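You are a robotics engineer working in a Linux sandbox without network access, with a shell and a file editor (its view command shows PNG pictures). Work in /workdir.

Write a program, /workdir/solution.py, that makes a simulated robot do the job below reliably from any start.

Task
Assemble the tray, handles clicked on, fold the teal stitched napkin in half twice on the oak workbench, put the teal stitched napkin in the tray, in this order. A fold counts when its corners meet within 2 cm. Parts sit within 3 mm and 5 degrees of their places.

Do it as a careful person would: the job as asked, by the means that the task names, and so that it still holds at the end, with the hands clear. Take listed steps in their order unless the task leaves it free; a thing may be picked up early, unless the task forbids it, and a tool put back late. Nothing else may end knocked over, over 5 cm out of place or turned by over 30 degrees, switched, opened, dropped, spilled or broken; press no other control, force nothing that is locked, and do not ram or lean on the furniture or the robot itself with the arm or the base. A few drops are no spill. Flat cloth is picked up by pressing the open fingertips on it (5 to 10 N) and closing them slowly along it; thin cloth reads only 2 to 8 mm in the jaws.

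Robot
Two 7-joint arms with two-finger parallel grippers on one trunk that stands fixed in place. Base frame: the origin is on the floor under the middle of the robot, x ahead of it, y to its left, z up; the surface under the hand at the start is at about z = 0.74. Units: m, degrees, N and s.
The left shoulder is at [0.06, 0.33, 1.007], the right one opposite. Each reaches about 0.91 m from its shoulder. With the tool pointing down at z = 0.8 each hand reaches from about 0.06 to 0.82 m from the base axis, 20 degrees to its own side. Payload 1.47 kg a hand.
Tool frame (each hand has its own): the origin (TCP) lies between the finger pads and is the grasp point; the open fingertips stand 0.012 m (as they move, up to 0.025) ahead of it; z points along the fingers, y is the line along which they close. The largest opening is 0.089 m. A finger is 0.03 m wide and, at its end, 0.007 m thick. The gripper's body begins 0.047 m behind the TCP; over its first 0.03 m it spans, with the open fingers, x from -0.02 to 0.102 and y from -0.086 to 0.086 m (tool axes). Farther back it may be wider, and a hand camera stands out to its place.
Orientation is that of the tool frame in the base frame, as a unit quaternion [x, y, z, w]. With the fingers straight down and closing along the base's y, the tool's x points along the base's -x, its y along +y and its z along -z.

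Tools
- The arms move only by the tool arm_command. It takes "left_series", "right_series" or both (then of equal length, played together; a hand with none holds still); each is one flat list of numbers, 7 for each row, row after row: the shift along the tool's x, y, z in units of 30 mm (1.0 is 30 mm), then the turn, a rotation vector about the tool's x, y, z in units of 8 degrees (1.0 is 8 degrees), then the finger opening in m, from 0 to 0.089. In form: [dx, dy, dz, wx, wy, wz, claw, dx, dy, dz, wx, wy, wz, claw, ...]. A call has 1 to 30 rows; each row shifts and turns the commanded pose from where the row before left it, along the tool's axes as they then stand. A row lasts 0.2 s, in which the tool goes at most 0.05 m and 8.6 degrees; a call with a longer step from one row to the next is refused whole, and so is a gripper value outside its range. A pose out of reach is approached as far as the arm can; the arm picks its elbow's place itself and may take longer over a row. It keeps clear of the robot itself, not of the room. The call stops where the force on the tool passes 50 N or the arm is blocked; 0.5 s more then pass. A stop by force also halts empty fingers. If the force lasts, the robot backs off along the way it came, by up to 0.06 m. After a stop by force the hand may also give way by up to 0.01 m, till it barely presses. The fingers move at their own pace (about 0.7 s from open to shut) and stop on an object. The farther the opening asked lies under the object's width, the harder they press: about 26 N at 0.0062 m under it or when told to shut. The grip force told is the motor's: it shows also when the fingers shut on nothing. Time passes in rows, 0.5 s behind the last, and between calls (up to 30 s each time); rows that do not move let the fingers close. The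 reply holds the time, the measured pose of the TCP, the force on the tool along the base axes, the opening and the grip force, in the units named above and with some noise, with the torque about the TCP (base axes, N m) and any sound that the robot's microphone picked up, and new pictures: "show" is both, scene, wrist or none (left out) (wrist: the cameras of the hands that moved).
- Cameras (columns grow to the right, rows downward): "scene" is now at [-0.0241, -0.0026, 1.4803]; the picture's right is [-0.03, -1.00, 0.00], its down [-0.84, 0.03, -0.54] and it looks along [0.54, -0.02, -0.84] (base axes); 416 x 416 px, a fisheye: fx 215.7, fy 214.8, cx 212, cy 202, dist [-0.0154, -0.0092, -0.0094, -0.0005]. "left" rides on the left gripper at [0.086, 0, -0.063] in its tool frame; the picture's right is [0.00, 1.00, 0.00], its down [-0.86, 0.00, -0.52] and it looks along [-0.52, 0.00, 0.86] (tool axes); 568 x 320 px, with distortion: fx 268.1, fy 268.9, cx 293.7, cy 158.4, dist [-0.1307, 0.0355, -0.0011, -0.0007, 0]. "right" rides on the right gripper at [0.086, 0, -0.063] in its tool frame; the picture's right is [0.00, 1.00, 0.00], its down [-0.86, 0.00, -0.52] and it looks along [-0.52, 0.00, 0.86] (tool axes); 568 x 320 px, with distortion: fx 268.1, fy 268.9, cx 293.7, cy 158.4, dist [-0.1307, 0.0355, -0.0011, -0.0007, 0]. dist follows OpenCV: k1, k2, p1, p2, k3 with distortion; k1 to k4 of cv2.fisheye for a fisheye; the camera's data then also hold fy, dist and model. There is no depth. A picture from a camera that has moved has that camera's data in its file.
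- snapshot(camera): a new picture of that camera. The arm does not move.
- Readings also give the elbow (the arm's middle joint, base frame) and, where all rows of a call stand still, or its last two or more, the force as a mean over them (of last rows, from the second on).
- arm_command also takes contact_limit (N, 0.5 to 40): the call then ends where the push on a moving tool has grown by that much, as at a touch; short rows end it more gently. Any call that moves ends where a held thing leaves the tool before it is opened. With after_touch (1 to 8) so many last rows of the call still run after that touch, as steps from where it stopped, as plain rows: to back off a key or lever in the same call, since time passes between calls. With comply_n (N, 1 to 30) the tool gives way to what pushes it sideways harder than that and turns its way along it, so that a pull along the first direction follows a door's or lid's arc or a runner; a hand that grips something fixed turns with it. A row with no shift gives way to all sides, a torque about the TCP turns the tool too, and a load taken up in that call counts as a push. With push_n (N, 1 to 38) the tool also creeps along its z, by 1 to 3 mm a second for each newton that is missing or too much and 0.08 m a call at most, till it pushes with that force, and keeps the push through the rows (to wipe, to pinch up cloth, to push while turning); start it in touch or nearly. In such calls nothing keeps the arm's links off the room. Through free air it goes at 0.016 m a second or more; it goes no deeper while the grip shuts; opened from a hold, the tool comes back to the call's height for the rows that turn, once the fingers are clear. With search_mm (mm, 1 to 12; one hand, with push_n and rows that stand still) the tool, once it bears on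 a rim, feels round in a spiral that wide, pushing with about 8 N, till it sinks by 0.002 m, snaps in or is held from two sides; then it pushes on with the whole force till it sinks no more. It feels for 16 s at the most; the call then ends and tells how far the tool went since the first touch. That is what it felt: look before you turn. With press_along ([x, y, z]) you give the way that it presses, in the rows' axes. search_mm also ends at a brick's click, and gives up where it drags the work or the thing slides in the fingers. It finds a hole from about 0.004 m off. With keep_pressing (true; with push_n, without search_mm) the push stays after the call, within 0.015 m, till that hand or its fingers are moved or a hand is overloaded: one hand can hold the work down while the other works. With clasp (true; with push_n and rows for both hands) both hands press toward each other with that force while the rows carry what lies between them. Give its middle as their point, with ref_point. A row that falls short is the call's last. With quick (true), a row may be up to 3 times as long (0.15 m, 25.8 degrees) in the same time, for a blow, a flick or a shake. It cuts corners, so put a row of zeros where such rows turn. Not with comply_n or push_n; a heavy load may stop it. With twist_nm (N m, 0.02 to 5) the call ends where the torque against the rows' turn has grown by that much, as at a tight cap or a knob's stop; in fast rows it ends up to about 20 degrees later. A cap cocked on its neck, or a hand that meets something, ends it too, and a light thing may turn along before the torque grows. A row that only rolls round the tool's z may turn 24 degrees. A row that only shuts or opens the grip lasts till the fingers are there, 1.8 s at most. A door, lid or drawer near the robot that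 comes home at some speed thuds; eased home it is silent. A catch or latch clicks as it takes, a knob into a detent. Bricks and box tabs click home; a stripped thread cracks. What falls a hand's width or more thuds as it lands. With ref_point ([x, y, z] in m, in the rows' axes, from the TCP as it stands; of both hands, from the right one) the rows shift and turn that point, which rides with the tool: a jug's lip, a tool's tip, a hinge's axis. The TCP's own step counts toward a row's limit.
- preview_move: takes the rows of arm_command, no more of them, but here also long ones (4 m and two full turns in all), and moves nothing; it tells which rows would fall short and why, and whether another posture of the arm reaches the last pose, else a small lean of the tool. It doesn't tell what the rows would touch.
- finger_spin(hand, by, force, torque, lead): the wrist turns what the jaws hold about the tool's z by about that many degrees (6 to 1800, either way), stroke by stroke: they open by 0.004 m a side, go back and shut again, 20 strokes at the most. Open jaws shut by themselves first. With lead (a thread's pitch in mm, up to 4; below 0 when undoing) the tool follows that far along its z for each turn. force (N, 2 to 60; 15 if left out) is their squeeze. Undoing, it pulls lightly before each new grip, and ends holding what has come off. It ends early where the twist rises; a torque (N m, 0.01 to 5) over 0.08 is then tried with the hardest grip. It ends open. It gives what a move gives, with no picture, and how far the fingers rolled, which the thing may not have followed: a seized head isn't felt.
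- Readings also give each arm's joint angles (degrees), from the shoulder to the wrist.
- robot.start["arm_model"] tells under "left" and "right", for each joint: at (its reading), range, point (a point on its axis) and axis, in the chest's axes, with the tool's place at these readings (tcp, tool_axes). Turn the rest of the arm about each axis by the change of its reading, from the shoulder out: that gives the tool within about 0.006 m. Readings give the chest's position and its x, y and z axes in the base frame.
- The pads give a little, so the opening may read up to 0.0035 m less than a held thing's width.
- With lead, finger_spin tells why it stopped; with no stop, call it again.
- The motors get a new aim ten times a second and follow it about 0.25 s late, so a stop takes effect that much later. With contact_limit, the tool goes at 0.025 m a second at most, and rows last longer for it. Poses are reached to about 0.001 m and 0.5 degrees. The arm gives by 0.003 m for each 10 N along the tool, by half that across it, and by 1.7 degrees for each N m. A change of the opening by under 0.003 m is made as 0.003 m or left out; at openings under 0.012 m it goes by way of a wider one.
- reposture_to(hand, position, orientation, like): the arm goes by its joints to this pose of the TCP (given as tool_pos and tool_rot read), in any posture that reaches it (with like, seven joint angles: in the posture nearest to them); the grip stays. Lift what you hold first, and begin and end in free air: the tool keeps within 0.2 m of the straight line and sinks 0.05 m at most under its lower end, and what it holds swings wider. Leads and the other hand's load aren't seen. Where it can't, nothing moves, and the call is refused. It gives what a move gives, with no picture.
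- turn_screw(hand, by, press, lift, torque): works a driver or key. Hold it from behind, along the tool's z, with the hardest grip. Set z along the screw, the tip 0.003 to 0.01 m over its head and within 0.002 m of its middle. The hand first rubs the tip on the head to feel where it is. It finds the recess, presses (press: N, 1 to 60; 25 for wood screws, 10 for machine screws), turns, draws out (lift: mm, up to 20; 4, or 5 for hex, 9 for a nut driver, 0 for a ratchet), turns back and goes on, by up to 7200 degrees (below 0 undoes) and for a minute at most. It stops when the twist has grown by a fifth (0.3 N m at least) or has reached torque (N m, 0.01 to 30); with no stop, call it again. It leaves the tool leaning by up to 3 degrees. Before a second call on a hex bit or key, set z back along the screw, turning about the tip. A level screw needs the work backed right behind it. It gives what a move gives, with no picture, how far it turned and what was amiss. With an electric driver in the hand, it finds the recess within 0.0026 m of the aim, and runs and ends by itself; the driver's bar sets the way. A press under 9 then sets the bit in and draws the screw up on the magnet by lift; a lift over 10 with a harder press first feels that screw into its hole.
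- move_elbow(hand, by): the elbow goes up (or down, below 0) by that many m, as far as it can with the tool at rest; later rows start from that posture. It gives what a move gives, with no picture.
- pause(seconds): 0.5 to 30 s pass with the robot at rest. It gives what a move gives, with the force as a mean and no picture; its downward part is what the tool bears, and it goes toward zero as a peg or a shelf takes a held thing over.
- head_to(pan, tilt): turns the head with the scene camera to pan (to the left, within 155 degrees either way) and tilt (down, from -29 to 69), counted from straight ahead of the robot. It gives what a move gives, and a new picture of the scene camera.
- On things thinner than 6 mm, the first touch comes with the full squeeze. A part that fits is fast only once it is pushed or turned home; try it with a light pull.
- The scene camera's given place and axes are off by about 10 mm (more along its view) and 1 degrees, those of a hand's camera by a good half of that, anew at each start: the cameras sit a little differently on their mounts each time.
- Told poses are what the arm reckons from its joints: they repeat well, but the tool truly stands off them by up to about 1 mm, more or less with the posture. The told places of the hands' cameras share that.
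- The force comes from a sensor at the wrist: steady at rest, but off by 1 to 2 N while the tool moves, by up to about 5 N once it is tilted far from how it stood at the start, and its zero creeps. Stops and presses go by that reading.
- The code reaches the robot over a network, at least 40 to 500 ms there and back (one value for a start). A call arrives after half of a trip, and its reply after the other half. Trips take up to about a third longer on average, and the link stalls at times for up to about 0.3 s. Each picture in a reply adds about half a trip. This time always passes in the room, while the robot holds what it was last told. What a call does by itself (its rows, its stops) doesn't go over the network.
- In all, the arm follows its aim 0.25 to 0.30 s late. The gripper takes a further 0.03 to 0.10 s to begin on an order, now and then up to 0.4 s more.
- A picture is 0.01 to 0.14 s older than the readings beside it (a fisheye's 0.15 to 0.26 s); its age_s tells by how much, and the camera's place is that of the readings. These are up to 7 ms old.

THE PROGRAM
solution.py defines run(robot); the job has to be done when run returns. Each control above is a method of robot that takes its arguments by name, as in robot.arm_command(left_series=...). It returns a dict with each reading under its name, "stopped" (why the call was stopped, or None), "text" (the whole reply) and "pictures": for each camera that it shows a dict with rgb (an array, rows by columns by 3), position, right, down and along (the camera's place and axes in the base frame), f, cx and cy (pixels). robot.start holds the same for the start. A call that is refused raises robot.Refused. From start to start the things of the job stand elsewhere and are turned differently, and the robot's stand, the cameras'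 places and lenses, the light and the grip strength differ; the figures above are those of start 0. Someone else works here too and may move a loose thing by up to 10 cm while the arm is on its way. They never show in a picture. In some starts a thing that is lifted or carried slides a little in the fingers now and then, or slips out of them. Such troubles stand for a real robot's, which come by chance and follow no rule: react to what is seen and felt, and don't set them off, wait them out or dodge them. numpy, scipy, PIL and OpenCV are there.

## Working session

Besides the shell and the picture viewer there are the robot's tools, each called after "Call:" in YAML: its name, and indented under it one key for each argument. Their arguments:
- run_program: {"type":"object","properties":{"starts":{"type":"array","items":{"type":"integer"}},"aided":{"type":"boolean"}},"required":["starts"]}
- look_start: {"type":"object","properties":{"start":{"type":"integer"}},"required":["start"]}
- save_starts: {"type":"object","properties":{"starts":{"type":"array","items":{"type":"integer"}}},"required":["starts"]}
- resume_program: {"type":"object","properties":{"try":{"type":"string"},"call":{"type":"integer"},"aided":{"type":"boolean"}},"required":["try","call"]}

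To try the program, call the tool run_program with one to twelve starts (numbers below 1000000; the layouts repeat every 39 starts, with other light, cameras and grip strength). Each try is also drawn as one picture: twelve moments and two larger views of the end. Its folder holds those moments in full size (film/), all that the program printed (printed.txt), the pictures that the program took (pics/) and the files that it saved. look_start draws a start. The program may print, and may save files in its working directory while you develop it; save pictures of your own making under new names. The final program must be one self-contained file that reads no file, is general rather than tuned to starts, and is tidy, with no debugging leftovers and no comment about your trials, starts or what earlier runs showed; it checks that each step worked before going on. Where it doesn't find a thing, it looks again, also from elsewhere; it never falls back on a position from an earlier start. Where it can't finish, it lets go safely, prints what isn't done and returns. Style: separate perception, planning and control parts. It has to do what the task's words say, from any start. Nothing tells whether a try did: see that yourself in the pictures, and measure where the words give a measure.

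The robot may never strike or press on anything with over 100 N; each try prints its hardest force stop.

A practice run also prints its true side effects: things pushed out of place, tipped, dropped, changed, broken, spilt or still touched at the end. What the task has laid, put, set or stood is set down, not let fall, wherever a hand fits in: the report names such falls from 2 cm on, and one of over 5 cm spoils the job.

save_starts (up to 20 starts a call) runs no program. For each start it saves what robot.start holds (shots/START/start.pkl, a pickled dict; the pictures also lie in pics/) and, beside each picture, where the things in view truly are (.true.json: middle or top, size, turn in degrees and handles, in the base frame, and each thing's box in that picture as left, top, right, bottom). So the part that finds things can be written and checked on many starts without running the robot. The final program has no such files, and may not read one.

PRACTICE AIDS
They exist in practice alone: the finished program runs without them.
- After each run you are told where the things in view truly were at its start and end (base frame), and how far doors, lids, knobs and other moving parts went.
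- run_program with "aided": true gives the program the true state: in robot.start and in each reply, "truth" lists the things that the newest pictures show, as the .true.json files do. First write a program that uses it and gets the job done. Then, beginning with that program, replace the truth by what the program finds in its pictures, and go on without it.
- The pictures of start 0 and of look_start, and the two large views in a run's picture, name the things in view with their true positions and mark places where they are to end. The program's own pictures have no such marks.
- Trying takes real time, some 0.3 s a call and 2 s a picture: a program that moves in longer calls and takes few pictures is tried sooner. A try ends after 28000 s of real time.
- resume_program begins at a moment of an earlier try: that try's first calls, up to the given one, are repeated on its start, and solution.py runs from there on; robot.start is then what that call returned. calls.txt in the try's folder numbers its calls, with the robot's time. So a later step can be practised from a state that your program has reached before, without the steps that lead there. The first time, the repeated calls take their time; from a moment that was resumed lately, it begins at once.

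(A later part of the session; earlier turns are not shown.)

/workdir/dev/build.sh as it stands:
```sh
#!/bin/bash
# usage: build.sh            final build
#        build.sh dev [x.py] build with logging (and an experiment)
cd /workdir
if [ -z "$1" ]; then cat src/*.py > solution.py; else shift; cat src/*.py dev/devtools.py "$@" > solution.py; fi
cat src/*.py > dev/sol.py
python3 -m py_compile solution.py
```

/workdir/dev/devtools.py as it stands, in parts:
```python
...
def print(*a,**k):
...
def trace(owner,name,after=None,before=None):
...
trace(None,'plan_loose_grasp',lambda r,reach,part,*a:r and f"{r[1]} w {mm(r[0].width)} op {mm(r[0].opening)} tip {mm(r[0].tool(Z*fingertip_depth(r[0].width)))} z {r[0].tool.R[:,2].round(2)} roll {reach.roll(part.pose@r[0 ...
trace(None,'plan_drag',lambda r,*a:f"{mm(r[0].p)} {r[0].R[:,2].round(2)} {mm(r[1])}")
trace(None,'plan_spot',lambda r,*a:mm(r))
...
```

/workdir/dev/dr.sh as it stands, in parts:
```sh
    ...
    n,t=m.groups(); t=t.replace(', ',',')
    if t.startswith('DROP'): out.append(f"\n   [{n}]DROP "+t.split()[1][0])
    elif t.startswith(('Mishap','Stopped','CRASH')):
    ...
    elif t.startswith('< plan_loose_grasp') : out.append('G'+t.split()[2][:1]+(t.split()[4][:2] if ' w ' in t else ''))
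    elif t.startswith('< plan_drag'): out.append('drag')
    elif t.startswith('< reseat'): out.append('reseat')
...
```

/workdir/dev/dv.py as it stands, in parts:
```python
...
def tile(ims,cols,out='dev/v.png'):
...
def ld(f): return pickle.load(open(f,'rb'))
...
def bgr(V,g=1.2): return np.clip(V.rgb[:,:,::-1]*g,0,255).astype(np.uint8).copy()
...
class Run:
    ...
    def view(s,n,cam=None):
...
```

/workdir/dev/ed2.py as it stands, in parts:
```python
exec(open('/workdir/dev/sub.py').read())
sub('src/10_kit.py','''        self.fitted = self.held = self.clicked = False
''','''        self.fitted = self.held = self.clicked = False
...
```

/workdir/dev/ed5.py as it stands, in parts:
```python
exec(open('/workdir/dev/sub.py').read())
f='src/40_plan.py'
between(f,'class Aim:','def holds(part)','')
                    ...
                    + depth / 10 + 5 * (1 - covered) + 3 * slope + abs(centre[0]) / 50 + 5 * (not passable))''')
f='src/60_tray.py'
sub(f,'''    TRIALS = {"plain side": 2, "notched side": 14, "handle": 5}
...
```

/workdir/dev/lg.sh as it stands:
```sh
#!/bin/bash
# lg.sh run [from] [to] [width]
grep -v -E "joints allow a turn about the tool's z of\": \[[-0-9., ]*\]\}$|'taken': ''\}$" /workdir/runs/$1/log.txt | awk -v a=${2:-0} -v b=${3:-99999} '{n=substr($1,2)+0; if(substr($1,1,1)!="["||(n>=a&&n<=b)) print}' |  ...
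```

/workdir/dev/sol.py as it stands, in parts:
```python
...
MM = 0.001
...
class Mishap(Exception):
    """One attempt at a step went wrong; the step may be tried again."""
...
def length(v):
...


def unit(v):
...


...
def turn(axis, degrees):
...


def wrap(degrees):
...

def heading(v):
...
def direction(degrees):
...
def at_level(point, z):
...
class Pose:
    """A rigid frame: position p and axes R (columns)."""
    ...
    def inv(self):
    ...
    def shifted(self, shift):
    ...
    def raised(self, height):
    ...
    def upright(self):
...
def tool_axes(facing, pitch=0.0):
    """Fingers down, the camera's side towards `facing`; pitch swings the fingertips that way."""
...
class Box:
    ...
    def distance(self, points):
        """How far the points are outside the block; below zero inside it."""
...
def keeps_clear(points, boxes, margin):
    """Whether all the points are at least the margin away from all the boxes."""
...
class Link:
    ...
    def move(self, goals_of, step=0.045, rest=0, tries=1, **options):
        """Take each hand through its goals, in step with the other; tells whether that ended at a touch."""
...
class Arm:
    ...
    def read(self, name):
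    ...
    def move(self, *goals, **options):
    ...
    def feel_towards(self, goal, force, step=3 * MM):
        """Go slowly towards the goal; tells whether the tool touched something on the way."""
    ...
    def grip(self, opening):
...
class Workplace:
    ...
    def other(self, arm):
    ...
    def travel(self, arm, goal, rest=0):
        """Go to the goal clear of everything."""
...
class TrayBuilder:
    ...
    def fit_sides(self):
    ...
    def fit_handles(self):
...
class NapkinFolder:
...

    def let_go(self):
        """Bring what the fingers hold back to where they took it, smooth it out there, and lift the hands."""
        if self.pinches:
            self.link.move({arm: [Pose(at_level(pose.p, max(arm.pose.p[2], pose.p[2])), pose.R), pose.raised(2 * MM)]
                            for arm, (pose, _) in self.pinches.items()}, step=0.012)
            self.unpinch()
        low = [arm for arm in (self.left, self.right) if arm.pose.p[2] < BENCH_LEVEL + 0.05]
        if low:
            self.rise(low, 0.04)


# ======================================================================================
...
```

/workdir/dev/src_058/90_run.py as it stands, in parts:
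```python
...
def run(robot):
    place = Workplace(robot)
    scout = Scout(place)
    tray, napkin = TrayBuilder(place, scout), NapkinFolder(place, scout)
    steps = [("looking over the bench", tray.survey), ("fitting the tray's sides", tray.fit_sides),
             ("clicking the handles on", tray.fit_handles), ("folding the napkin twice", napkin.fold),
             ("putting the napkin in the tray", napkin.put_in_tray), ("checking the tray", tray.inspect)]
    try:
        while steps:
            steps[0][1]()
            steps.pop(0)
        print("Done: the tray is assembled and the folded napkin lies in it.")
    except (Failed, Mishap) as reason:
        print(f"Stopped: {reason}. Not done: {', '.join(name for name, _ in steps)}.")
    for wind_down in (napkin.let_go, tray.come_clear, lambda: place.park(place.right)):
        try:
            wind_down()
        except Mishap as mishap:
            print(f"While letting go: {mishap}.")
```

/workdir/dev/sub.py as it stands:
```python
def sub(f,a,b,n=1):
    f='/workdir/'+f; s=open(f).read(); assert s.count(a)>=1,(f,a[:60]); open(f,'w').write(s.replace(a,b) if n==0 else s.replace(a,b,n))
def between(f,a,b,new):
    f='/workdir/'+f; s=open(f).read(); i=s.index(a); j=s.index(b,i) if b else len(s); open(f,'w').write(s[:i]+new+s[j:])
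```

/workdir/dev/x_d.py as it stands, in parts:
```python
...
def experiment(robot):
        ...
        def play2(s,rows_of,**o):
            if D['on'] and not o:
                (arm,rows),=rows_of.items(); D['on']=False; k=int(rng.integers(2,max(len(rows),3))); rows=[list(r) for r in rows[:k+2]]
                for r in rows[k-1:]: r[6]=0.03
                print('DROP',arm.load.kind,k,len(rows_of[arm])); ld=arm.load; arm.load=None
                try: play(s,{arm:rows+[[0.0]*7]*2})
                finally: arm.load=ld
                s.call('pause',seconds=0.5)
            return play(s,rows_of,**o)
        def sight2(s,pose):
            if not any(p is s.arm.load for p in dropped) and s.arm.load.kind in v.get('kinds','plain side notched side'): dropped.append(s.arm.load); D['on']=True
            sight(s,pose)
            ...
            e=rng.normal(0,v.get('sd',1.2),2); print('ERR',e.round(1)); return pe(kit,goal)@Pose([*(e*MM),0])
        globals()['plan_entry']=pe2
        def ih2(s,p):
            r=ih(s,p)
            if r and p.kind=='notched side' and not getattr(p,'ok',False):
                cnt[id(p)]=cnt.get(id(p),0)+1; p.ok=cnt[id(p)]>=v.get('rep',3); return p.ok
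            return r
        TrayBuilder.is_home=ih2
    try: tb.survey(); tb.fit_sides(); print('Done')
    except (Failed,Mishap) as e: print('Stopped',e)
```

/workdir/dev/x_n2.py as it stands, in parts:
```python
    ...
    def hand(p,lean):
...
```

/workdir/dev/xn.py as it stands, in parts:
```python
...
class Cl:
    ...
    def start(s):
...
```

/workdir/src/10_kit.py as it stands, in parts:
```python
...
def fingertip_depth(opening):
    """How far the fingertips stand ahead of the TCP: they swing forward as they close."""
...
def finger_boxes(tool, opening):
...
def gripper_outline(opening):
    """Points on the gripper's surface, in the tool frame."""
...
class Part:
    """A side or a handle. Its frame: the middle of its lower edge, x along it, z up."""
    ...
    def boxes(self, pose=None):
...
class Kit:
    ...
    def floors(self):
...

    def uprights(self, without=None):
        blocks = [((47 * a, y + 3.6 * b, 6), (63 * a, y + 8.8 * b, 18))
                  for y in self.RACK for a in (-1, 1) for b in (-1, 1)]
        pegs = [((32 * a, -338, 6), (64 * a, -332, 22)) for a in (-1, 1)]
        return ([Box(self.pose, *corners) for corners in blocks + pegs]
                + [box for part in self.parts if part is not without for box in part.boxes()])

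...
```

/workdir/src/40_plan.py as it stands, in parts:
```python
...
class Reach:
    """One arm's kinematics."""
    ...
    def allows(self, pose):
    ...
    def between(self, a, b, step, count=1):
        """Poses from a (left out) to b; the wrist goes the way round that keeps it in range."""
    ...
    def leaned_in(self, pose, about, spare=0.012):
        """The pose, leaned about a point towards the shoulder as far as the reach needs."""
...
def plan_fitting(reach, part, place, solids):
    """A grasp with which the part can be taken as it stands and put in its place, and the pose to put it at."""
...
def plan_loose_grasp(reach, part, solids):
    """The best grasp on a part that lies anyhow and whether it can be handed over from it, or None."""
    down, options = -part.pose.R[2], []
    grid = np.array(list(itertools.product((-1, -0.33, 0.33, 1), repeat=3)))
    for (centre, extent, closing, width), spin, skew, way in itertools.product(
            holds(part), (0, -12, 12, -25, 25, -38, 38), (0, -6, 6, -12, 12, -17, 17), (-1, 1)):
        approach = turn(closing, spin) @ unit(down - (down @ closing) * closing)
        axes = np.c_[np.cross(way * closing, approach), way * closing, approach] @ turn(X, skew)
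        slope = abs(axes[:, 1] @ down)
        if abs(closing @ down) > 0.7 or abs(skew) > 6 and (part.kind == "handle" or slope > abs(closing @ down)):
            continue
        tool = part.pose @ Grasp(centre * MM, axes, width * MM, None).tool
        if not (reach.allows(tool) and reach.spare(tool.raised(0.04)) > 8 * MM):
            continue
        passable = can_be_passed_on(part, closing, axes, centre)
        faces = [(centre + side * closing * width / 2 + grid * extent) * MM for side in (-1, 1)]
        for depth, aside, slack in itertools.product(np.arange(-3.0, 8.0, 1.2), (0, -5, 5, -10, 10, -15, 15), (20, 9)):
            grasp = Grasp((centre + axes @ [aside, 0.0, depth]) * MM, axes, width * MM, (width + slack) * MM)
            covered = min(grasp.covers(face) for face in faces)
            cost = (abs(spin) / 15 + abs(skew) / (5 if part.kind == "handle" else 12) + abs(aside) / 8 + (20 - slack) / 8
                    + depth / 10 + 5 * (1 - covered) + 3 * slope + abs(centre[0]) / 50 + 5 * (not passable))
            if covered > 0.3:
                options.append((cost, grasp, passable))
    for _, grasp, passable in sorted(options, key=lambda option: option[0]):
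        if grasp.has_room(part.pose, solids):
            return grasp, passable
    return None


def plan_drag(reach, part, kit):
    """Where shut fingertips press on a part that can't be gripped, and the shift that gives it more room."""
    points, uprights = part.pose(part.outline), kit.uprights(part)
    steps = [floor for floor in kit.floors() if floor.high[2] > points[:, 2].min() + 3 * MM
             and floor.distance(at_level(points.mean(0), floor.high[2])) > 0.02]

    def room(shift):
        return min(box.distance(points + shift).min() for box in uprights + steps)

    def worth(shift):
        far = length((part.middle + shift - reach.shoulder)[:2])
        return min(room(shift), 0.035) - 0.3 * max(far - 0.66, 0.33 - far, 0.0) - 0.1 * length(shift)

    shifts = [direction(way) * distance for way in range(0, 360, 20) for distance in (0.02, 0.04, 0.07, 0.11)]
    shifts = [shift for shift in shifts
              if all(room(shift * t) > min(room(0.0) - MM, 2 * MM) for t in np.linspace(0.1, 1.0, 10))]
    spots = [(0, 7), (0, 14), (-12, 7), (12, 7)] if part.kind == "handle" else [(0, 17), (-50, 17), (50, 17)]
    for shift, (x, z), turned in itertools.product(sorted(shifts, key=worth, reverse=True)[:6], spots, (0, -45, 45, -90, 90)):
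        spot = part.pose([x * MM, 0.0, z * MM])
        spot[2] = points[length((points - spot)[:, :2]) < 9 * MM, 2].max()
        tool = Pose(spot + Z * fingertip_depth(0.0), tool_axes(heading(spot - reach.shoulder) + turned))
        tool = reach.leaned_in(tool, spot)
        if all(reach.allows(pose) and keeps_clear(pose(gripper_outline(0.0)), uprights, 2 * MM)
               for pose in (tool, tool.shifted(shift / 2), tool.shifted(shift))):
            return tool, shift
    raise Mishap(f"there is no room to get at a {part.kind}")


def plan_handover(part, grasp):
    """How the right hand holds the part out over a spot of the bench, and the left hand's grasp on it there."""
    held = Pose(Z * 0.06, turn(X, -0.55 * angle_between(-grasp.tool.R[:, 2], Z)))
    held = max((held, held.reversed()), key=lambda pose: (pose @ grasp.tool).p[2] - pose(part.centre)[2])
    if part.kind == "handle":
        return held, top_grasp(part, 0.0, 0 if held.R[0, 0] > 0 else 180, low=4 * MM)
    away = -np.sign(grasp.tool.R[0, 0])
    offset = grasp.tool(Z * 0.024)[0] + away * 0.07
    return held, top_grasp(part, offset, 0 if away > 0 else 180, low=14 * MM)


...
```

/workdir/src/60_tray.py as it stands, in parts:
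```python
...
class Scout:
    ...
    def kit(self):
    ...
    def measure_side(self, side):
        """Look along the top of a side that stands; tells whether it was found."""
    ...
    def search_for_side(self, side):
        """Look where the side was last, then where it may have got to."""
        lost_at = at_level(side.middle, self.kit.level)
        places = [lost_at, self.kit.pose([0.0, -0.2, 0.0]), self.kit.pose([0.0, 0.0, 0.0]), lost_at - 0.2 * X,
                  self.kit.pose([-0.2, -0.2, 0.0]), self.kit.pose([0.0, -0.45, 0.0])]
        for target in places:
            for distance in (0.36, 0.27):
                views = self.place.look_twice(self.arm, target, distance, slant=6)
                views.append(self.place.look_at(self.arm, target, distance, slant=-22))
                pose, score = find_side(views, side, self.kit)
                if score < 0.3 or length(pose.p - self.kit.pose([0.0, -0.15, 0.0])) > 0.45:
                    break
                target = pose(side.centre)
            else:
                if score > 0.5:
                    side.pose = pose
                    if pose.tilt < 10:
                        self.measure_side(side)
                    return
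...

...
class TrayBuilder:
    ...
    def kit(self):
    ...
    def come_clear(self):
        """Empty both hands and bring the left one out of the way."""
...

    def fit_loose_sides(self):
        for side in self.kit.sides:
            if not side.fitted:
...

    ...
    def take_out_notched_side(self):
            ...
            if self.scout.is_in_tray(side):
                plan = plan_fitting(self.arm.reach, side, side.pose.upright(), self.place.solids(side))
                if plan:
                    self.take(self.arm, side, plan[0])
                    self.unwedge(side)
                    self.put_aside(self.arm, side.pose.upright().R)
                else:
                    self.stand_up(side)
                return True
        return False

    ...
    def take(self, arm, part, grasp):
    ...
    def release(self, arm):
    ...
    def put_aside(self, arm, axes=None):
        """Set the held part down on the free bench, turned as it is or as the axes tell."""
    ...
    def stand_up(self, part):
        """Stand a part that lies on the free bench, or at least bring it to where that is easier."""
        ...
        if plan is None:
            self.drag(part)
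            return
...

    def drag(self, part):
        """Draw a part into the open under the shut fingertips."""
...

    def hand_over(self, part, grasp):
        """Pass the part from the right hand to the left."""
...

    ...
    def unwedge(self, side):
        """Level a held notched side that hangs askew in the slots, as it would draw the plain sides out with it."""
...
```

```bash
cd /workdir && cp -r src dev/src_062 && cat > /tmp/e.py <<'E'
exec(open('/workdir/dev/sub.py').read())
between('src/40_plan.py','def plan_drag','def plan_handover','''def plan_push(reach, part, kit):
    """Where the shut fingertips go down beside a part that can't be gripped, and the stroke that gives it more room."""
    points, solids, fingers = part.pose(part.outline), kit.solids(part), gripper_outline(0.0)
    middle = at_level(points.mean(0), points[:, 2].min())
    hurdles = kit.uprights(part) + [floor for floor in kit.floors() if floor.high[2] > middle[2] + 3 * MM
                                    and floor.distance(at_level(middle, floor.high[2])) > 0.005]

    def room(shift):
        return min(box.distance(points + shift).min() for box in hurdles)

    def worth(shift):
        far = length((middle + shift - reach.shoulder)[:2])
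        return min(room(shift), 0.035) - 0.3 * max(far - 0.66, 0.33 - far, 0.0) - 0.1 * length(shift)

    shifts = [direction(way) * distance for way in range(0, 360, 20) for distance in (0.02, 0.04, 0.07)]
    shifts = [shift for shift in shifts
              if all(room(shift * t) > min(room(0.0) - MM, 2 * MM) for t in np.linspace(0.1, 1.0, 10))]
    for shift, turned, rise in itertools.product(sorted(shifts, key=worth, reverse=True), (0, -90, 90, -45, 45), (2, 8, 14)):
        way, facing = unit(shift), heading(shift) + turned
        facing += 180 * (abs(wrap(facing - heading(middle - reach.shoulder))) > 90)
        tool = reach.leaned_in(Pose(middle + Z * fingertip_depth(0.0), tool_axes(facing)), middle, 0.035)
        tool = tool.raised(middle[2] + rise * MM - tool(fingers)[:, 2].min())
        if keeps_clear(points - 1.5 * MM * Z, finger_boxes(tool, 0.0), 0.0):
            continue
        while not keeps_clear(points, finger_boxes(tool, 0.0), 3 * MM):
            tool = tool.shifted(-2 * MM * way)
        stroke = shift + 4 * MM * way
        if all(keeps_clear(pose(fingers), solids, MM) and reach.allows(pose)
               for pose in (tool.shifted(stroke * t) for t in np.linspace(0.0, 1.0, 6))):
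            return tool, stroke
    raise Mishap(f"there is no room to get at a {part.kind}")


''')
sub('src/40_plan.py','np.arange(-3.0, 8.0, 1.2)','np.arange(-3.0, 8.0, 0.9)')
sub('src/40_plan.py','''            cost = (abs(spin) / 15 + abs(skew) / (5 if part.kind == "handle" else 12) + abs(aside) / 8 + (20 - slack) / 8
                    + depth / 10 + 5 * (1 - covered) + 3 * slope + abs(centre[0]) / 50 + 5 * (not passable))
            if covered > 0.3:''','''            cost = (abs(spin) / 15 + abs(aside) / 8 + (20 - slack) / 8 + 5 * (1 - covered) + 3 * slope + abs(centre[0]) / 50
                    + (abs(skew) / 5 + depth / 10 if part.kind == "handle" else abs(skew) / 12 - depth / 6)
                    + 5 * (not passable) + 10 * (covered < 0.3))
            if covered > 0.2:''')
between('src/60_tray.py','    def drag(self','    def hand_over','''    def make_room(self, part):
        """Take away a side that stands close to the part, or else push the part into the open."""
        for side in self.kit.sides:
            if side is not part and not side.fitted and not keeps_clear(part.pose(part.outline), side.boxes(), 0.025):
                if self.scout.measure_side(side) and self.stand_aside(side):
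                    return
        tool, stroke = plan_push(self.arm.reach, part, self.kit)
        above = tool.shifted(-0.035 * tool.R[:, 2])
        self.arm.grip(0.0)
        self.place.travel(self.arm, above, rest=1)
        if self.arm.feel_towards(tool, 3):
            self.arm.move(self.arm.pose.raised(1.5 * MM))
        self.arm.feel_towards(self.arm.pose.shifted(stroke), 3)
        part.pose = part.pose.shifted(at_level(self.arm.pose.p - tool.p, 0.0))
        self.arm.move(self.arm.pose.shifted(-3 * MM * unit(stroke)), self.arm.pose.shifted(above.p - tool.p))

    def stand_aside(self, side):
        """Move a side that stands to the free bench; tells whether there was a way to take it."""
        plan = plan_fitting(self.arm.reach, side, side.pose.upright(), self.place.solids(side))
        if plan:
            self.take(self.arm, side, plan[0])
            self.unwedge(side)
            self.put_aside(self.arm, side.pose.upright().R)
        return bool(plan)

''')
sub('src/60_tray.py','            self.drag(part)','            self.make_room(part)')
sub('src/60_tray.py','''                plan = plan_fitting(self.arm.reach, side, side.pose.upright(), self.place.solids(side))
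                if plan:
                    self.take(self.arm, side, plan[0])
                    self.unwedge(side)
                    self.put_aside(self.arm, side.pose.upright().R)
                else:
                    self.stand_up(side)
                return True''','''                if not self.stand_aside(side):
                    self.stand_up(side)
                return True''')
sub('src/60_tray.py','''                if score < 0.3 or length(pose.p - self.kit.pose([0.0, -0.15, 0.0])) > 0.45:
                    break''','''                is_stray = length(pose.p - self.kit.pose([0.0, -0.15, 0.0])) > 0.45 and length(pose.p - lost_at) > 0.12
                if score < 0.3 or is_stray or self.kit.is_taken(side, pose):
                    break''')
sub('src/10_kit.py','''    def uprights(self''','''    def is_taken(self, side, pose):
        """Whether another side is where this one would be at the pose."""
        core = pose(np.array(list(itertools.product(range(-70, 71, 20), [0], (3, 17, 31)))) * MM)
        return any(np.mean(other.boxes()[0].distance(core) < 0) > 0.25 for other in self.sides if other is not side)

    def uprights(self''')
sub('src/60_tray.py','''    def fit_loose_sides(self):''','''    def let_go(self):
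        """Set down what is still held: on the free bench, or else on what is under the hand."""
        try:
            self.come_clear()
        finally:
            for arm in (self.helper, self.arm):
                if arm.load:
                    arm.feel_towards(arm.pose.raised(self.kit.level - arm.pose.p[2]), 3, 5 * MM)
                    self.release(arm)

    def fit_loose_sides(self):''')
sub('src/90_run.py','tray.come_clear,','tray.let_go,')
sub('dev/devtools.py',"trace(None,'plan_drag'","trace(TrayBuilder,'stand_aside',lambda r,s,p:f'{r} {p.kind}')\ntrace(None,'plan_push'")
sub('dev/dr.sh',"elif t.startswith('< plan_drag'): out.append('drag')","elif t.startswith('< plan_push'): out.append('push')\n    elif t.startswith('< stand_aside'): out.append('aside'+t.split()[2][0])")
E
python3 /tmp/e.py; dev/build.sh dev dev/x_d.py; cat > dev/h10.py <<'E'
exec(open('/workdir/dev/dv.py').read())
st=ld('shots/28/start.pkl'); reach=Reach(st,'right')
r=Run('062_start418'); kit=r.kit
for s in kit.sides: s.pose=kit.pose@s.place; s.fitted=True
h=Part('handle',Pose(*ld('/tmp/h.pkl'))); kit.handles=[h]
t=time.time(); g=plan_loose_grasp(reach,h,kit.solids(h)); print(g and (g[0].width,g[0].tool.p*1000,g[0].tool.R[:,2]),time.time()-t)
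t=time.time(); T,s=plan_push(reach,h,kit); print(T.p*1000,T.R[:,2],T.yaw,s*1000,time.time()-t)
# random lying handles round the board
R0=h.pose.upright().R; base=Pose(R=turn(X,97)); base=base.raised(-base(h.outline)[:,2].min())
res={}
rng=np.random.default_rng(1)
for k in range(150):
    kit.pose=Pose([rng.choice([.588,.638,.688]),rng.choice([-.175,-.125,-.075,-.025,.025]),.74])
    for s in kit.sides: s.pose=kit.pose@s.place
    while 1:
        P=kit.pose@Pose([rng.uniform(-.1,.1),rng.uniform(-.37,-.11),.006],turn(Z,rng.uniform(0,360)))@base
        if keeps_clear(P(h.outline),kit.uprights(h),0.5*MM): break
    h.pose=P; g=plan_loose_grasp(reach,h,kit.solids(h))
    try: plan_push(reach,h,kit); p='push'
    except Mishap: p='nopush'
    key=(g and g[0].width,p); res[key]=res.get(key,0)+1
    if key==(None,'nopush'): print((kit.pose.inv()(h.middle)*1000).round(),round(P.yaw),kit.pose.p)
print(res)
E
python3 dev/h10.py; python3 dev/t5.py
```

```text
None 2.38067626953125
[ 722.94 -395.19  773.59] [ 0.14 -0.01 -0.99] 0.051448108404971875 [44.  0.  0.] 0.6069564819335938
[ -22. -109.   11.] 94 [0.64 0.03 0.74]
{(0.035500000000000004, 'push'): 17, (0.044, 'push'): 120, (None, 'push'): 8, (None, 'nopush'): 1, (0.044, 'nopush'): 3, (0.035500000000000004, 'nopush'): 1}
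059_start27 78 True 0.034 0.054 tool z [ 0.    0.2  -0.98] tips over board [9.3  2.43] 1.0
059_start27 75 True 0.034 0.054 tool z [ 0.    0.26 -0.97] tips over board [12.37  3.55] 3.0
058_start4 66 True 0.034 0.054 tool z [-0.    0.13 -0.99] tips over board [6.2  1.94] 1.0
058_start4 67 True 0.034 0.054 tool z [-0.    0.11 -0.99] tips over board [6.42 2.61] 1.1
```

```bash
cd /workdir && cat > /tmp/e.py <<'E'
exec(open('/workdir/dev/sub.py').read())
sub('src/40_plan.py','''        return min(room(shift), 0.035) - 0.3 * max(far - 0.66, 0.33 - far, 0.0) - 0.1 * length(shift)''','''        return min(room(shift), 0.018) - 0.3 * max(far - 0.66, 3 * (far - 0.7), 0.33 - far, 0.0) - 0.1 * length(shift)''')
sub('src/40_plan.py','for distance in (0.02, 0.04, 0.07)]','for distance in (0.012, 0.024, 0.04, 0.07)]')
E
python3 /tmp/e.py; dev/build.sh dev dev/x_d.py; cat > dev/h10.py <<'E'
exec(open('/workdir/dev/dv.py').read())
st=ld('shots/28/start.pkl'); reach=Reach(st,'right')
r=Run('062_start418'); kit=r.kit
for s in kit.sides: s.pose=kit.pose@s.place; s.fitted=True
h=Part('handle',Pose(*ld('/tmp/h.pkl'))); kit.handles=[h]
def chain():
    out=[]
    for k in range(4):
        g=plan_loose_grasp(reach,h,kit.solids(h))
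        if g: return out+[round(g[0].width*1000)]
        try: T,s=plan_push(reach,h,kit)
        except Mishap: return out+['nopush']
        out.append((s*1000).round().astype(int)[:2].tolist()); h.pose=h.pose.shifted(s-4*MM*unit(s))
    return out
print(chain())
base=Pose(R=turn(X,97)); base=base.raised(-base(h.outline)[:,2].min())
rng=np.random.default_rng(1)
for k in range(250):
    kit.pose=Pose([rng.choice([.588,.638,.688]),rng.choice([-.175,-.125,-.075,-.025,.025]),.74])
    for s in kit.sides: s.pose=kit.pose@s.place
    while 1:
        P=kit.pose@Pose([rng.uniform(-.1,.1),rng.uniform(-.37,-.11),.006],turn(Z,rng.uniform(0,360)))@base
        if keeps_clear(P(h.outline),kit.uprights(h)+kit.floors()[2:],0.5*MM): break
    h.pose=P; m=(kit.pose.inv()(h.middle)*1000).round()[:2]; c=chain()
    if len(c)>1 or c==['nopush']: print(m,round(P.yaw),kit.pose.p[:2],c)
E
python3 dev/h10.py
```

```text
[[3, 16], 44]
[ -24. -167.] 133 [0.59 0.03] [[28, 0], 44]
[  28. -307.] 115 [ 0.64 -0.03] [[-26, 10], 44]
[  20. -134.] -75 [ 0.64 -0.17] [[-26, -10], 44]
[ -83. -169.] -123 [ 0.59 -0.03] [[-28, 0], 44]
[  96. -279.] -2 [ 0.69 -0.07] [[8, 14], 44]
[ -23. -213.] 134 [ 0.64 -0.12] [[28, 0], 44]
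```

```bash
cd /workdir && cat > /tmp/e.py <<'E'
exec(open('/workdir/dev/sub.py').read())
sub('dev/x_d.py',"k=int(rng.integers(2,max(len(rows),3)));","k=int(rng.integers(2,v.get('kmax') or max(len(rows),3)));")
sub('dev/x_d.py',"tb.fit_sides(); print('Done')","tb.fit_sides(); v.get('handles') and tb.fit_handles(); print('Done')")
sub('dev/x_d.py',"if not any(p is s.arm.load for p in dropped) and","if not any(p is s.arm.load for p in dropped) and len(dropped)<v.get('most',9) and")
E
python3 /tmp/e.py; dev/build.sh dev dev/x_d.py; cat > dev/queue.txt <<'E'
mode='plain',handles=1,att=4
mode='drop',seed=1,kmax=4,att=6,most=2
mode='drop',seed=2,kmax=5,att=6,most=3
mode='drop',seed=3,kmax=4,att=6,most=2
mode='drop',seed=4,att=6,kinds='notched side'
mode='drop',seed=5,att=6,kinds='handle',handles=1
E
```

```text
(no output)
```

Call:
run_program:
  starts: [418,426,28,19,25,32]
  aided: true

```text
start 418: the program ran to its end; ended at 353 s after 219 calls; force stops 0; side effects: none; picture: runs/063_start418/film.png
truly, at the start (base frame, m): notched tray side middle [0.688, -0.22, 0.767], turned 0.0 degrees; plain tray side middle [0.688, -0.266, 0.763], turned 0.0 degrees; notched tray side middle [0.688, -0.312, 0.767], turned 0.0 degrees; plain tray side middle [0.688, -0.358, 0.763], turned 0.0 degrees; brass handle middle [0.774, -0.397, 0.75], turned 38.0 degrees; brass handle middle [0.612, -0.443, 0.75], turned -71.0 degrees; teal stitched napkin middle [0.705, 0.242, 0.741], its own corners [[0.85, 0.137, 0.741], [0.813, 0.378, 0.742], [0.568, 0.343, 0.741], [0.606, 0.101, 0.743]], 100% lying open; oak workbench top [0.698, -0.39, 0.74], turned -90.0 degrees; tray top [0.688, -0.075, 0.754], turned -90.0 degrees; napkin tray middle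 [0.688, -0.075, 0.75], turned -90.0 degrees
truly, at the end (base frame, m): notched tray side middle [0.689, 0.008, 0.771], turned 0.0 degrees; plain tray side middle [0.773, -0.075, 0.767], turned 90.0 degrees; notched tray side middle [0.69, -0.158, 0.771], turned 180.0 degrees; plain tray side middle [0.606, -0.075, 0.767], turned 90.0 degrees; brass handle middle [0.774, -0.397, 0.75], turned 38.0 degrees; brass handle middle [0.612, -0.443, 0.75], turned -71.0 degrees; teal stitched napkin middle [0.705, 0.242, 0.741], its own corners [[0.85, 0.137, 0.741], [0.813, 0.378, 0.742], [0.568, 0.343, 0.741], [0.606, 0.101, 0.743]], 100% lying open; oak workbench top [0.698, -0.39, 0.74], turned -90.0 degrees; tray top [0.689, -0.075, 0.754], turned -90.0 degrees; napkin tray middle [0.689, -0.075, 0.75], turned -90.0 degrees; tray parts board middle [0.688, -0.21, 0.751], turned -90.0 degrees

start 426: the program ran to its end; ended at 198 s after 124 calls; force stops 0; side effects: none; picture: runs/063_start426/film.png
truly, at the start (base frame, m): notched tray side middle [0.588, -0.27, 0.767], turned 0.0 degrees; plain tray side middle [0.588, -0.316, 0.763], turned 0.0 degrees; notched tray side middle [0.588, -0.362, 0.767], turned 0.0 degrees; plain tray side middle [0.588, -0.408, 0.763], turned 0.0 degrees; brass handle middle [0.712, -0.358, 0.747], turned -102.0 degrees; brass handle middle [0.465, -0.475, 0.748], turned -129.0 degrees; teal stitched napkin middle [0.587, 0.179, 0.741], its own corners [[0.743, 0.091, 0.741], [0.679, 0.327, 0.742], [0.44, 0.265, 0.741], [0.504, 0.029, 0.743]], 100% lying open; oak workbench top [0.598, -0.44, 0.74], turned -90.0 degrees; tray top [0.588, -0.125, 0.754], turned -90.0 degrees; tray parts board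 middle [0.588, -0.26, 0.751], turned -90.0 degrees; napkin tray middle [0.588, -0.125, 0.75], turned -90.0 degrees
truly, at the end (base frame, m): notched tray side middle [0.588, -0.27, 0.767], turned 0.0 degrees; plain tray side middle [0.594, -0.29, 0.763], turned 6.0 degrees; notched tray side middle [0.588, -0.362, 0.767], turned 0.0 degrees; plain tray side middle [0.588, -0.408, 0.763], turned 0.0 degrees; brass handle middle [0.465, -0.475, 0.748], turned -129.0 degrees; teal stitched napkin middle [0.587, 0.179, 0.741], its own corners [[0.743, 0.091, 0.741], [0.679, 0.327, 0.742], [0.44, 0.265, 0.741], [0.504, 0.029, 0.743]], 100% lying open; oak workbench top [0.598, -0.44, 0.74], turned -90.0 degrees; tray top [0.588, -0.125, 0.754], turned -90.0 degrees; tray parts board middle [0.588, -0.26, 0.751], turned -90.0 degrees; napkin tray middle [0.588, -0.125, 0.75], turned -90.0 degrees; reel stand leaflet middle [0.856, 0.68, 1.133], turned -90.0 degrees; sample book leaflet middle [0.856, 0.68, 0.833], turned -90.0 degrees

start 28: the program ran to its end; ended at 727 s after 340 calls; force stops 0; side effects: none; picture: runs/063_start28/film.png
truly, at the start (base frame, m): notched tray side middle [0.688, -0.22, 0.767], turned 0.0 degrees; plain tray side middle [0.688, -0.266, 0.763], turned 0.0 degrees; notched tray side middle [0.688, -0.312, 0.767], turned 0.0 degrees; plain tray side middle [0.688, -0.358, 0.763], turned 0.0 degrees; brass handle middle [0.774, -0.397, 0.75], turned 38.0 degrees; brass handle middle [0.612, -0.443, 0.75], turned -71.0 degrees; teal stitched napkin middle [0.705, 0.242, 0.741], its own corners [[0.85, 0.137, 0.741], [0.813, 0.378, 0.742], [0.568, 0.343, 0.741], [0.606, 0.101, 0.743]], 100% lying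 open; oak workbench top [0.698, -0.39, 0.74], turned -90.0 degrees; tray top [0.688, -0.075, 0.754], turned -90.0 degrees; napkin tray middle [0.688, -0.075, 0.75], turned -90.0 degrees
truly, at the end (base frame, m): notched tray side middle [0.69, 0.009, 0.771], turned 0.0 degrees; plain tray side middle [0.773, -0.074, 0.767], turned 90.0 degrees; notched tray side middle [0.69, -0.157, 0.771], turned 0.0 degrees; plain tray side middle [0.607, -0.074, 0.767], turned 90.0 degrees; brass handle middle [0.69, 0.009, 0.792], turned 0.0 degrees; brass handle middle [0.69, -0.158, 0.792], turned 0.0 degrees; teal stitched napkin middle [0.705, 0.242, 0.741], its own corners [[0.85, 0.137, 0.741], [0.813, 0.378, 0.742], [0.568, 0.343, 0.741], [0.606, 0.101, 0.743]], 100% lying open; oak workbench top [0.698, -0.39, 0.74], turned -90.0 degrees; tray top [0.69, -0.073, 0.754], turned -90.0 degrees; napkin tray middle [0.69, -0.073, 0.75], turned -90.0 degrees; tray parts board middle [0.688, -0.208, 0.751], turned -90.0 degrees

start 19: the program ran to its end; ended at 498 s after 261 calls; force stops 0; side effects: none; picture: runs/063_start19/film.png
truly, at the start (base frame, m): notched tray side middle [0.588, -0.17, 0.767], turned 0.0 degrees; plain tray side middle [0.588, -0.216, 0.763], turned 0.0 degrees; notched tray side middle [0.588, -0.262, 0.767], turned 0.0 degrees; plain tray side middle [0.588, -0.308, 0.763], turned 0.0 degrees; brass handle middle [0.742, -0.368, 0.744], turned -120.0 degrees; brass handle middle [0.47, -0.368, 0.749], turned -149.0 degrees; teal stitched napkin middle [0.633, 0.275, 0.741], its own corners [[0.797, 0.204, 0.741], [0.709, 0.431, 0.742], [0.478, 0.345, 0.741], [0.566, 0.117, 0.743]], 100% lying open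; oak workbench top [0.598, -0.34, 0.74], turned -90.0 degrees; tray top [0.588, -0.025, 0.754], turned -90.0 degrees; napkin tray middle [0.588, -0.025, 0.75], turned -90.0 degrees
truly, at the end (base frame, m): notched tray side middle [0.59, 0.059, 0.771], turned 0.0 degrees; plain tray side middle [0.673, -0.025, 0.767], turned -90.0 degrees; notched tray side middle [0.59, -0.108, 0.771], turned 0.0 degrees; plain tray side middle [0.506, -0.024, 0.767], turned 90.0 degrees; brass handle middle [0.47, -0.368, 0.749], turned -148.0 degrees; teal stitched napkin middle [0.633, 0.275, 0.741], its own corners [[0.797, 0.204, 0.741], [0.709, 0.431, 0.742], [0.478, 0.345, 0.741], [0.566, 0.117, 0.743]], 100% lying open; oak workbench top [0.598, -0.34, 0.74], turned -90.0 degrees; tray top [0.589, -0.024, 0.754], turned -90.0 degrees; napkin tray middle [0.589, -0.024, 0.75], turned -90.0 degrees; tray parts board middle [0.588, -0.159, 0.751], turned -90.0 degrees

start 25: the program ran to its end; ended at 307 s after 192 calls; force stops 0; side effects: none; picture: runs/063_start25/film.png
truly, at the start (base frame, m): notched tray side middle [0.588, -0.17, 0.767], turned 0.0 degrees; plain tray side middle [0.588, -0.216, 0.763], turned 0.0 degrees; notched tray side middle [0.588, -0.262, 0.767], turned 0.0 degrees; plain tray side middle [0.588, -0.308, 0.763], turned 0.0 degrees; brass handle middle [0.686, -0.337, 0.75], turned 147.0 degrees; brass handle middle [0.585, -0.354, 0.75], turned 128.0 degrees; teal stitched napkin middle [0.555, 0.284, 0.741], its own corners [[0.631, 0.122, 0.741], [0.716, 0.351, 0.742], [0.485, 0.439, 0.741], [0.4, 0.21, 0.743]], 100% lying open; oak workbench top [0.598, -0.34, 0.74], turned -90.0 degrees; tray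 top [0.588, -0.025, 0.754], turned -90.0 degrees; napkin tray middle [0.588, -0.025, 0.75], turned -90.0 degrees; tray parts board middle [0.588, -0.16, 0.751], turned -90.0 degrees
truly, at the end (base frame, m): notched tray side middle [0.588, 0.059, 0.771], turned 0.0 degrees; plain tray side middle [0.672, -0.024, 0.767], turned 90.0 degrees; notched tray side middle [0.59, -0.108, 0.771], turned 0.0 degrees; plain tray side middle [0.505, -0.025, 0.767], turned 90.0 degrees; brass handle middle [0.686, -0.337, 0.75], turned 147.0 degrees; brass handle middle [0.585, -0.354, 0.75], turned 128.0 degrees; teal stitched napkin middle [0.555, 0.284, 0.741], its own corners [[0.631, 0.122, 0.741], [0.716, 0.351, 0.742], [0.485, 0.439, 0.741], [0.4, 0.21, 0.743]], 100% lying open; oak workbench top [0.598, -0.34, 0.74], turned -90.0 degrees; tray top [0.588, -0.024, 0.754], turned -90.0 degrees; napkin tray middle [0.588, -0.024, 0.75], turned -90.0 degrees; tray parts board middle [0.588, -0.159, 0.751], turned -90.0 degrees

start 32: the program ran to its end; ended at 407 s after 226 calls; force stops 0; side effects: none; picture: runs/063_start32/film.png
truly, at the start (base frame, m): notched tray side middle [0.638, -0.12, 0.767], turned 0.0 degrees; plain tray side middle [0.638, -0.166, 0.763], turned 0.0 degrees; notched tray side middle [0.638, -0.212, 0.767], turned 0.0 degrees; plain tray side middle [0.638, -0.258, 0.763], turned 0.0 degrees; brass handle middle [0.678, -0.37, 0.748], turned -46.0 degrees; brass handle middle [0.52, -0.302, 0.748], turned -77.0 degrees; teal stitched napkin middle [0.581, 0.319, 0.741], its own corners [[0.732, 0.224, 0.741], [0.68, 0.462, 0.742], [0.438, 0.412, 0.741], [0.491, 0.173, 0.743]], 100% lying open;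 oak workbench top [0.648, -0.29, 0.74], turned -90.0 degrees; tray top [0.638, 0.025, 0.754], turned -90.0 degrees; napkin tray middle [0.638, 0.025, 0.75], turned -90.0 degrees
truly, at the end (base frame, m): notched tray side middle [0.64, 0.109, 0.771], turned 0.0 degrees; plain tray side middle [0.723, 0.025, 0.767], turned 90.0 degrees; notched tray side middle [0.64, -0.058, 0.771], turned 0.0 degrees; plain tray side middle [0.556, 0.025, 0.767], turned 90.0 degrees; brass handle middle [0.64, 0.109, 0.792], turned 180.0 degrees; brass handle middle [0.64, -0.058, 0.792], turned 180.0 degrees; teal stitched napkin middle [0.581, 0.319, 0.741], its own corners [[0.732, 0.224, 0.741], [0.68, 0.462, 0.742], [0.438, 0.412, 0.741], [0.491, 0.173, 0.743]], 100% lying open; oak workbench top [0.648, -0.29, 0.74], turned -90.0 degrees; tray top [0.639, 0.026, 0.754], turned -90.0 degrees; napkin tray middle [0.639, 0.026, 0.75], turned -90.0 degrees; tray parts board middle [0.638, -0.109, 0.751], turned -90.0 degrees
```

```bash
cd /workdir; sed -i "s/    if t.startswith('DROP')/    if t.startswith('VARIANT'): out.append(t[8:40])\n    elif t.startswith('DROP')/" dev/dr.sh; dev/dr.sh 063; grep -E "< (find_side|plan_loose|plan_push|plan_fitting|fit_standing|stand_aside)" runs/063_start426/log.txt | sed 's/, /,/g' | sed -n 3,14p | cut -c1-150
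```

```text
19: mode='drop',seed=1,kmax=4,att=6, 
   [37]DROP p fs1.12/e3 GN asideT fs1.16/e2 GT34 OK 
   [138]DROP p OK fs1.15/e3 GT34 OK OK OK DONE
25: mode='drop',seed=3,kmax=4,att=6, 
   [37]DROP p fs0.89/e2 OK 
   [87]DROP p OK fs0.89/e2 OK OK OK DONE
28: mode='drop',seed=5,att=6,kinds=' [38]a plain slipped out of the fingers OK OK OK OK GN push GT44 
   [204]DROP h GT44 GT44 
   [294]DROP h GF44 DONE
32: mode='plain',handles=1,att=4 OK OK OK OK GT44 GT44 DONE
418: mode='drop',seed=4,att=6,kinds=' OK OK 
   [79]DROP n OK OK fs0.77/e13 OK 
   [139]DROP n OK OK OK fs0.74/e11 GF6. fs0.64/e1 OK DONE
426: mode='drop',seed=2,kmax=5,att=6, 
   [37]DROP p fs1.01/e4 GF6. [62]met something on the way to a plai fs1.01/e4 GF6. [81]met something on the way to a plai fs1.01/e6 [110]met something on the way to a notc GF6. [117]met something on the way to a plai GF6. [124]met something on the way to a plai [124]Stopped met something on the way t
[43 84] < fit_standing_side share 0.18 [613.7,-249.1,742.8] yaw 30.6 tilt 1.6 err [20.1,41.1,-3.2] true yaw 6.0 tilt 0 (2.0s)
[53 98] < find_side score 0.94 [595.2,-291.9,751.4] yaw -174.0 tilt 6.2 err [0.0,-0.5,5.3] true yaw 6.0 tilt 0 (0.7s)
[59 105] < find_side score 1.01 [589.4,-290.3,779.8] yaw 6.1 tilt 178.4 err [-4.4,0.1,-0.2] true yaw 6.0 tilt 0 (0.8s)
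[59 105] < plan_fitting None (0.0s)
[59 105] < plan_loose_grasp False w 6.0 op 15.0 tip [-0.1,0.0,15.8] z [-0.02  0.    1.  ] roll 2 (1.4s)
[72 124] < find_side score 0.99 [592.1,-289.8,747.7] yaw 6.2 tilt 1.0 err [-1.6,0.2,1.7] true yaw 6.0 tilt 0 (0.6s)
[78 131] < find_side score 1.01 [589.5,-290.4,780.5] yaw 6.1 tilt 179.4 err [-4.4,-0.3,0.5] true yaw 6.0 tilt 0 (0.6s)
[78 131] < plan_fitting None (0.0s)
[78 131] < plan_loose_grasp False w 6.0 op 15.0 tip [-0.1,0.0,15.8] z [-0.01  0.    1.  ] roll 2 (1.2s)
[93 154] < find_side score 0.99 [591.7,-289.9,745.9] yaw 6.1 tilt 0.3 err [-2.2,0.1,-0.1] true yaw 6.0 tilt 0 (0.7s)
[99 161] < find_side score 1.01 [596.1,-288.8,740.2] yaw 6.4 tilt 0.6 err [2.1,1.0,-5.8] true yaw 6.0 tilt 0 (0.7s)
[103 166] < fit_standing_side share 0.99 [594.3,-289.2,746.0] yaw 6.5 tilt 0.0 err [0.3,0.8,-0.0] true yaw 6.0 tilt 0 (0.1s)
```

```bash
cd /workdir && dev/lg.sh 063_start426 60 62 130;  dev/lg.sh 063_start426 103 124 150 | grep -v "w88" | cut -c1-150; python3 - <<'E'
exec(open('/workdir/dev/dv.py').read())
r=Run('063_start426'); tile([bgr(r.view(k),1.3)[:,60:500] for k,c in r.pics if k in(101,103)],2)
E
```

```text
[60 109] . r[589.3,-290.8,823.1] F[0.4,-0.2,0.0] w14.7 J[-17,24,22,113,-11,45,5] 
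[61 111] .{'contact_limit': 6} r[589.7,-290.2,796.5] F[0.2,-0.2,0.2] w14.4 J[-16,27,21,114,-12,42,6] stopped in row 7 (right hand)
[62 112] . r[589.1,-291.8,823.2] F[0.2,0.2,-0.4] w14.7 J[-17,24,22,113,-10,45,4] 
[62 112] Mishap: the fingers met something on the way to a plain side.
[103 166] < fit_standing_side share 0.99 [594.3,-289.2,746.0] yaw 6.5 tilt 0.0 err [0.3,0.8,-0.0] true yaw 6.0 tilt 0 (0.1s)
[103 166] < is_home False plain side [-164.5,77.7,-4.1] yaw -83.7 tilt 0.0 (0.0s)
[103 166] < plan_fitting None (0.7s)
[107 170] < fit_standing_side share 0.92 [588.8,-269.4,746.0] yaw 0.3 tilt 0.0 err [0.8,0.6,-0.0] true yaw 0.0 tilt 0 (1.4s)
[107 170] < plan_fitting notched side tip [-60.0,0.0,21.2] lean 0 tilt 0 spare 251 roll -7 -7 goal [528.8,-269.8,791.6] (0.2s)
[108 174] . r[529.0,-269.7,826.2] F[0.6,0.0,0.1] w25.5 J[-9,13,17,126,-5,41,11] 
[109 176] .{'contact_limit': 6} r[529.1,-270.5,797.0] F[-0.1,-0.1,1.2] w25.5 J[-8,17,16,127,-8,37,13] stopped in row 7 (right hand): the force on the 
[110 177] . r[527.6,-269.4,825.7] F[0.6,-0.2,0.1] w25.5 J[-9,13,16,127,-6,41,11] 
[110 177] Mishap: the fingers met something on the way to a notched side.
[114 181] < fit_standing_side share 1.00 [594.6,-289.2,746.0] yaw 6.5 tilt 0.0 err [0.6,0.8,-0.0] true yaw 6.0 tilt 0 (0.1s)
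[114 181] < is_home False plain side [-164.5,77.4,-4.1] yaw -83.6 tilt 0.0 (0.0s)
[114 181] < plan_fitting None (0.7s)
[114 181] < plan_loose_grasp False w 6.0 op 15.0 tip [-45.0,0.0,18.2] z [-0.  0. -1.] roll 2 (1.3s)
[115 185] . r[549.6,-294.9,823.1] F[0.5,-0.2,0.2] w15.3 J[-12,16,17,123,-7,42,2] 
[116 187] .{'contact_limit': 6} r[550.4,-293.2,804.5] F[0.4,-0.1,1.0] w15.3 J[-12,19,16,123,-8,39,3] stopped in row 6 (right hand): the force on the t
[117 188] . r[549.0,-294.5,823.0] F[0.2,-0.1,-0.2] w15.3 J[-12,16,16,123,-7,41,3] 
[117 188] Mishap: the fingers met something on the way to a plain side.
[121 191] < fit_standing_side share 1.00 [594.4,-289.2,746.0] yaw 6.5 tilt 0.0 err [0.4,0.8,-0.0] true yaw 6.0 tilt 0 (0.1s)
[121 191] < is_home False plain side [-164.5,77.6,-4.1] yaw -83.6 tilt 0.0 (0.0s)
[121 191] < plan_fitting None (0.7s)
[121 191] < plan_loose_grasp False w 6.0 op 15.0 tip [-45.0,0.0,18.2] z [-0.  0. -1.] roll 2 (1.4s)
[122 195] . r[550.3,-294.4,823.9] F[0.5,-0.2,0.2] w14.7 J[-14,16,18,123,-7,42,3] 
[123 197] .{'contact_limit': 6} r[549.4,-293.9,804.1] F[0.4,-0.1,-0.1] w14.7 J[-13,19,17,123,-9,39,4] stopped in row 6 (right hand): the force on the 
[124 198] . r[549.8,-294.6,823.5] F[0.6,0.1,0.1] w14.7 J[-13,16,18,122,-7,42,3] 
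[124 198] Mishap: the fingers met something on the way to a plain side.
[124 198] Stopped the fingers met something on the way to a plain side
[124 198] END
```

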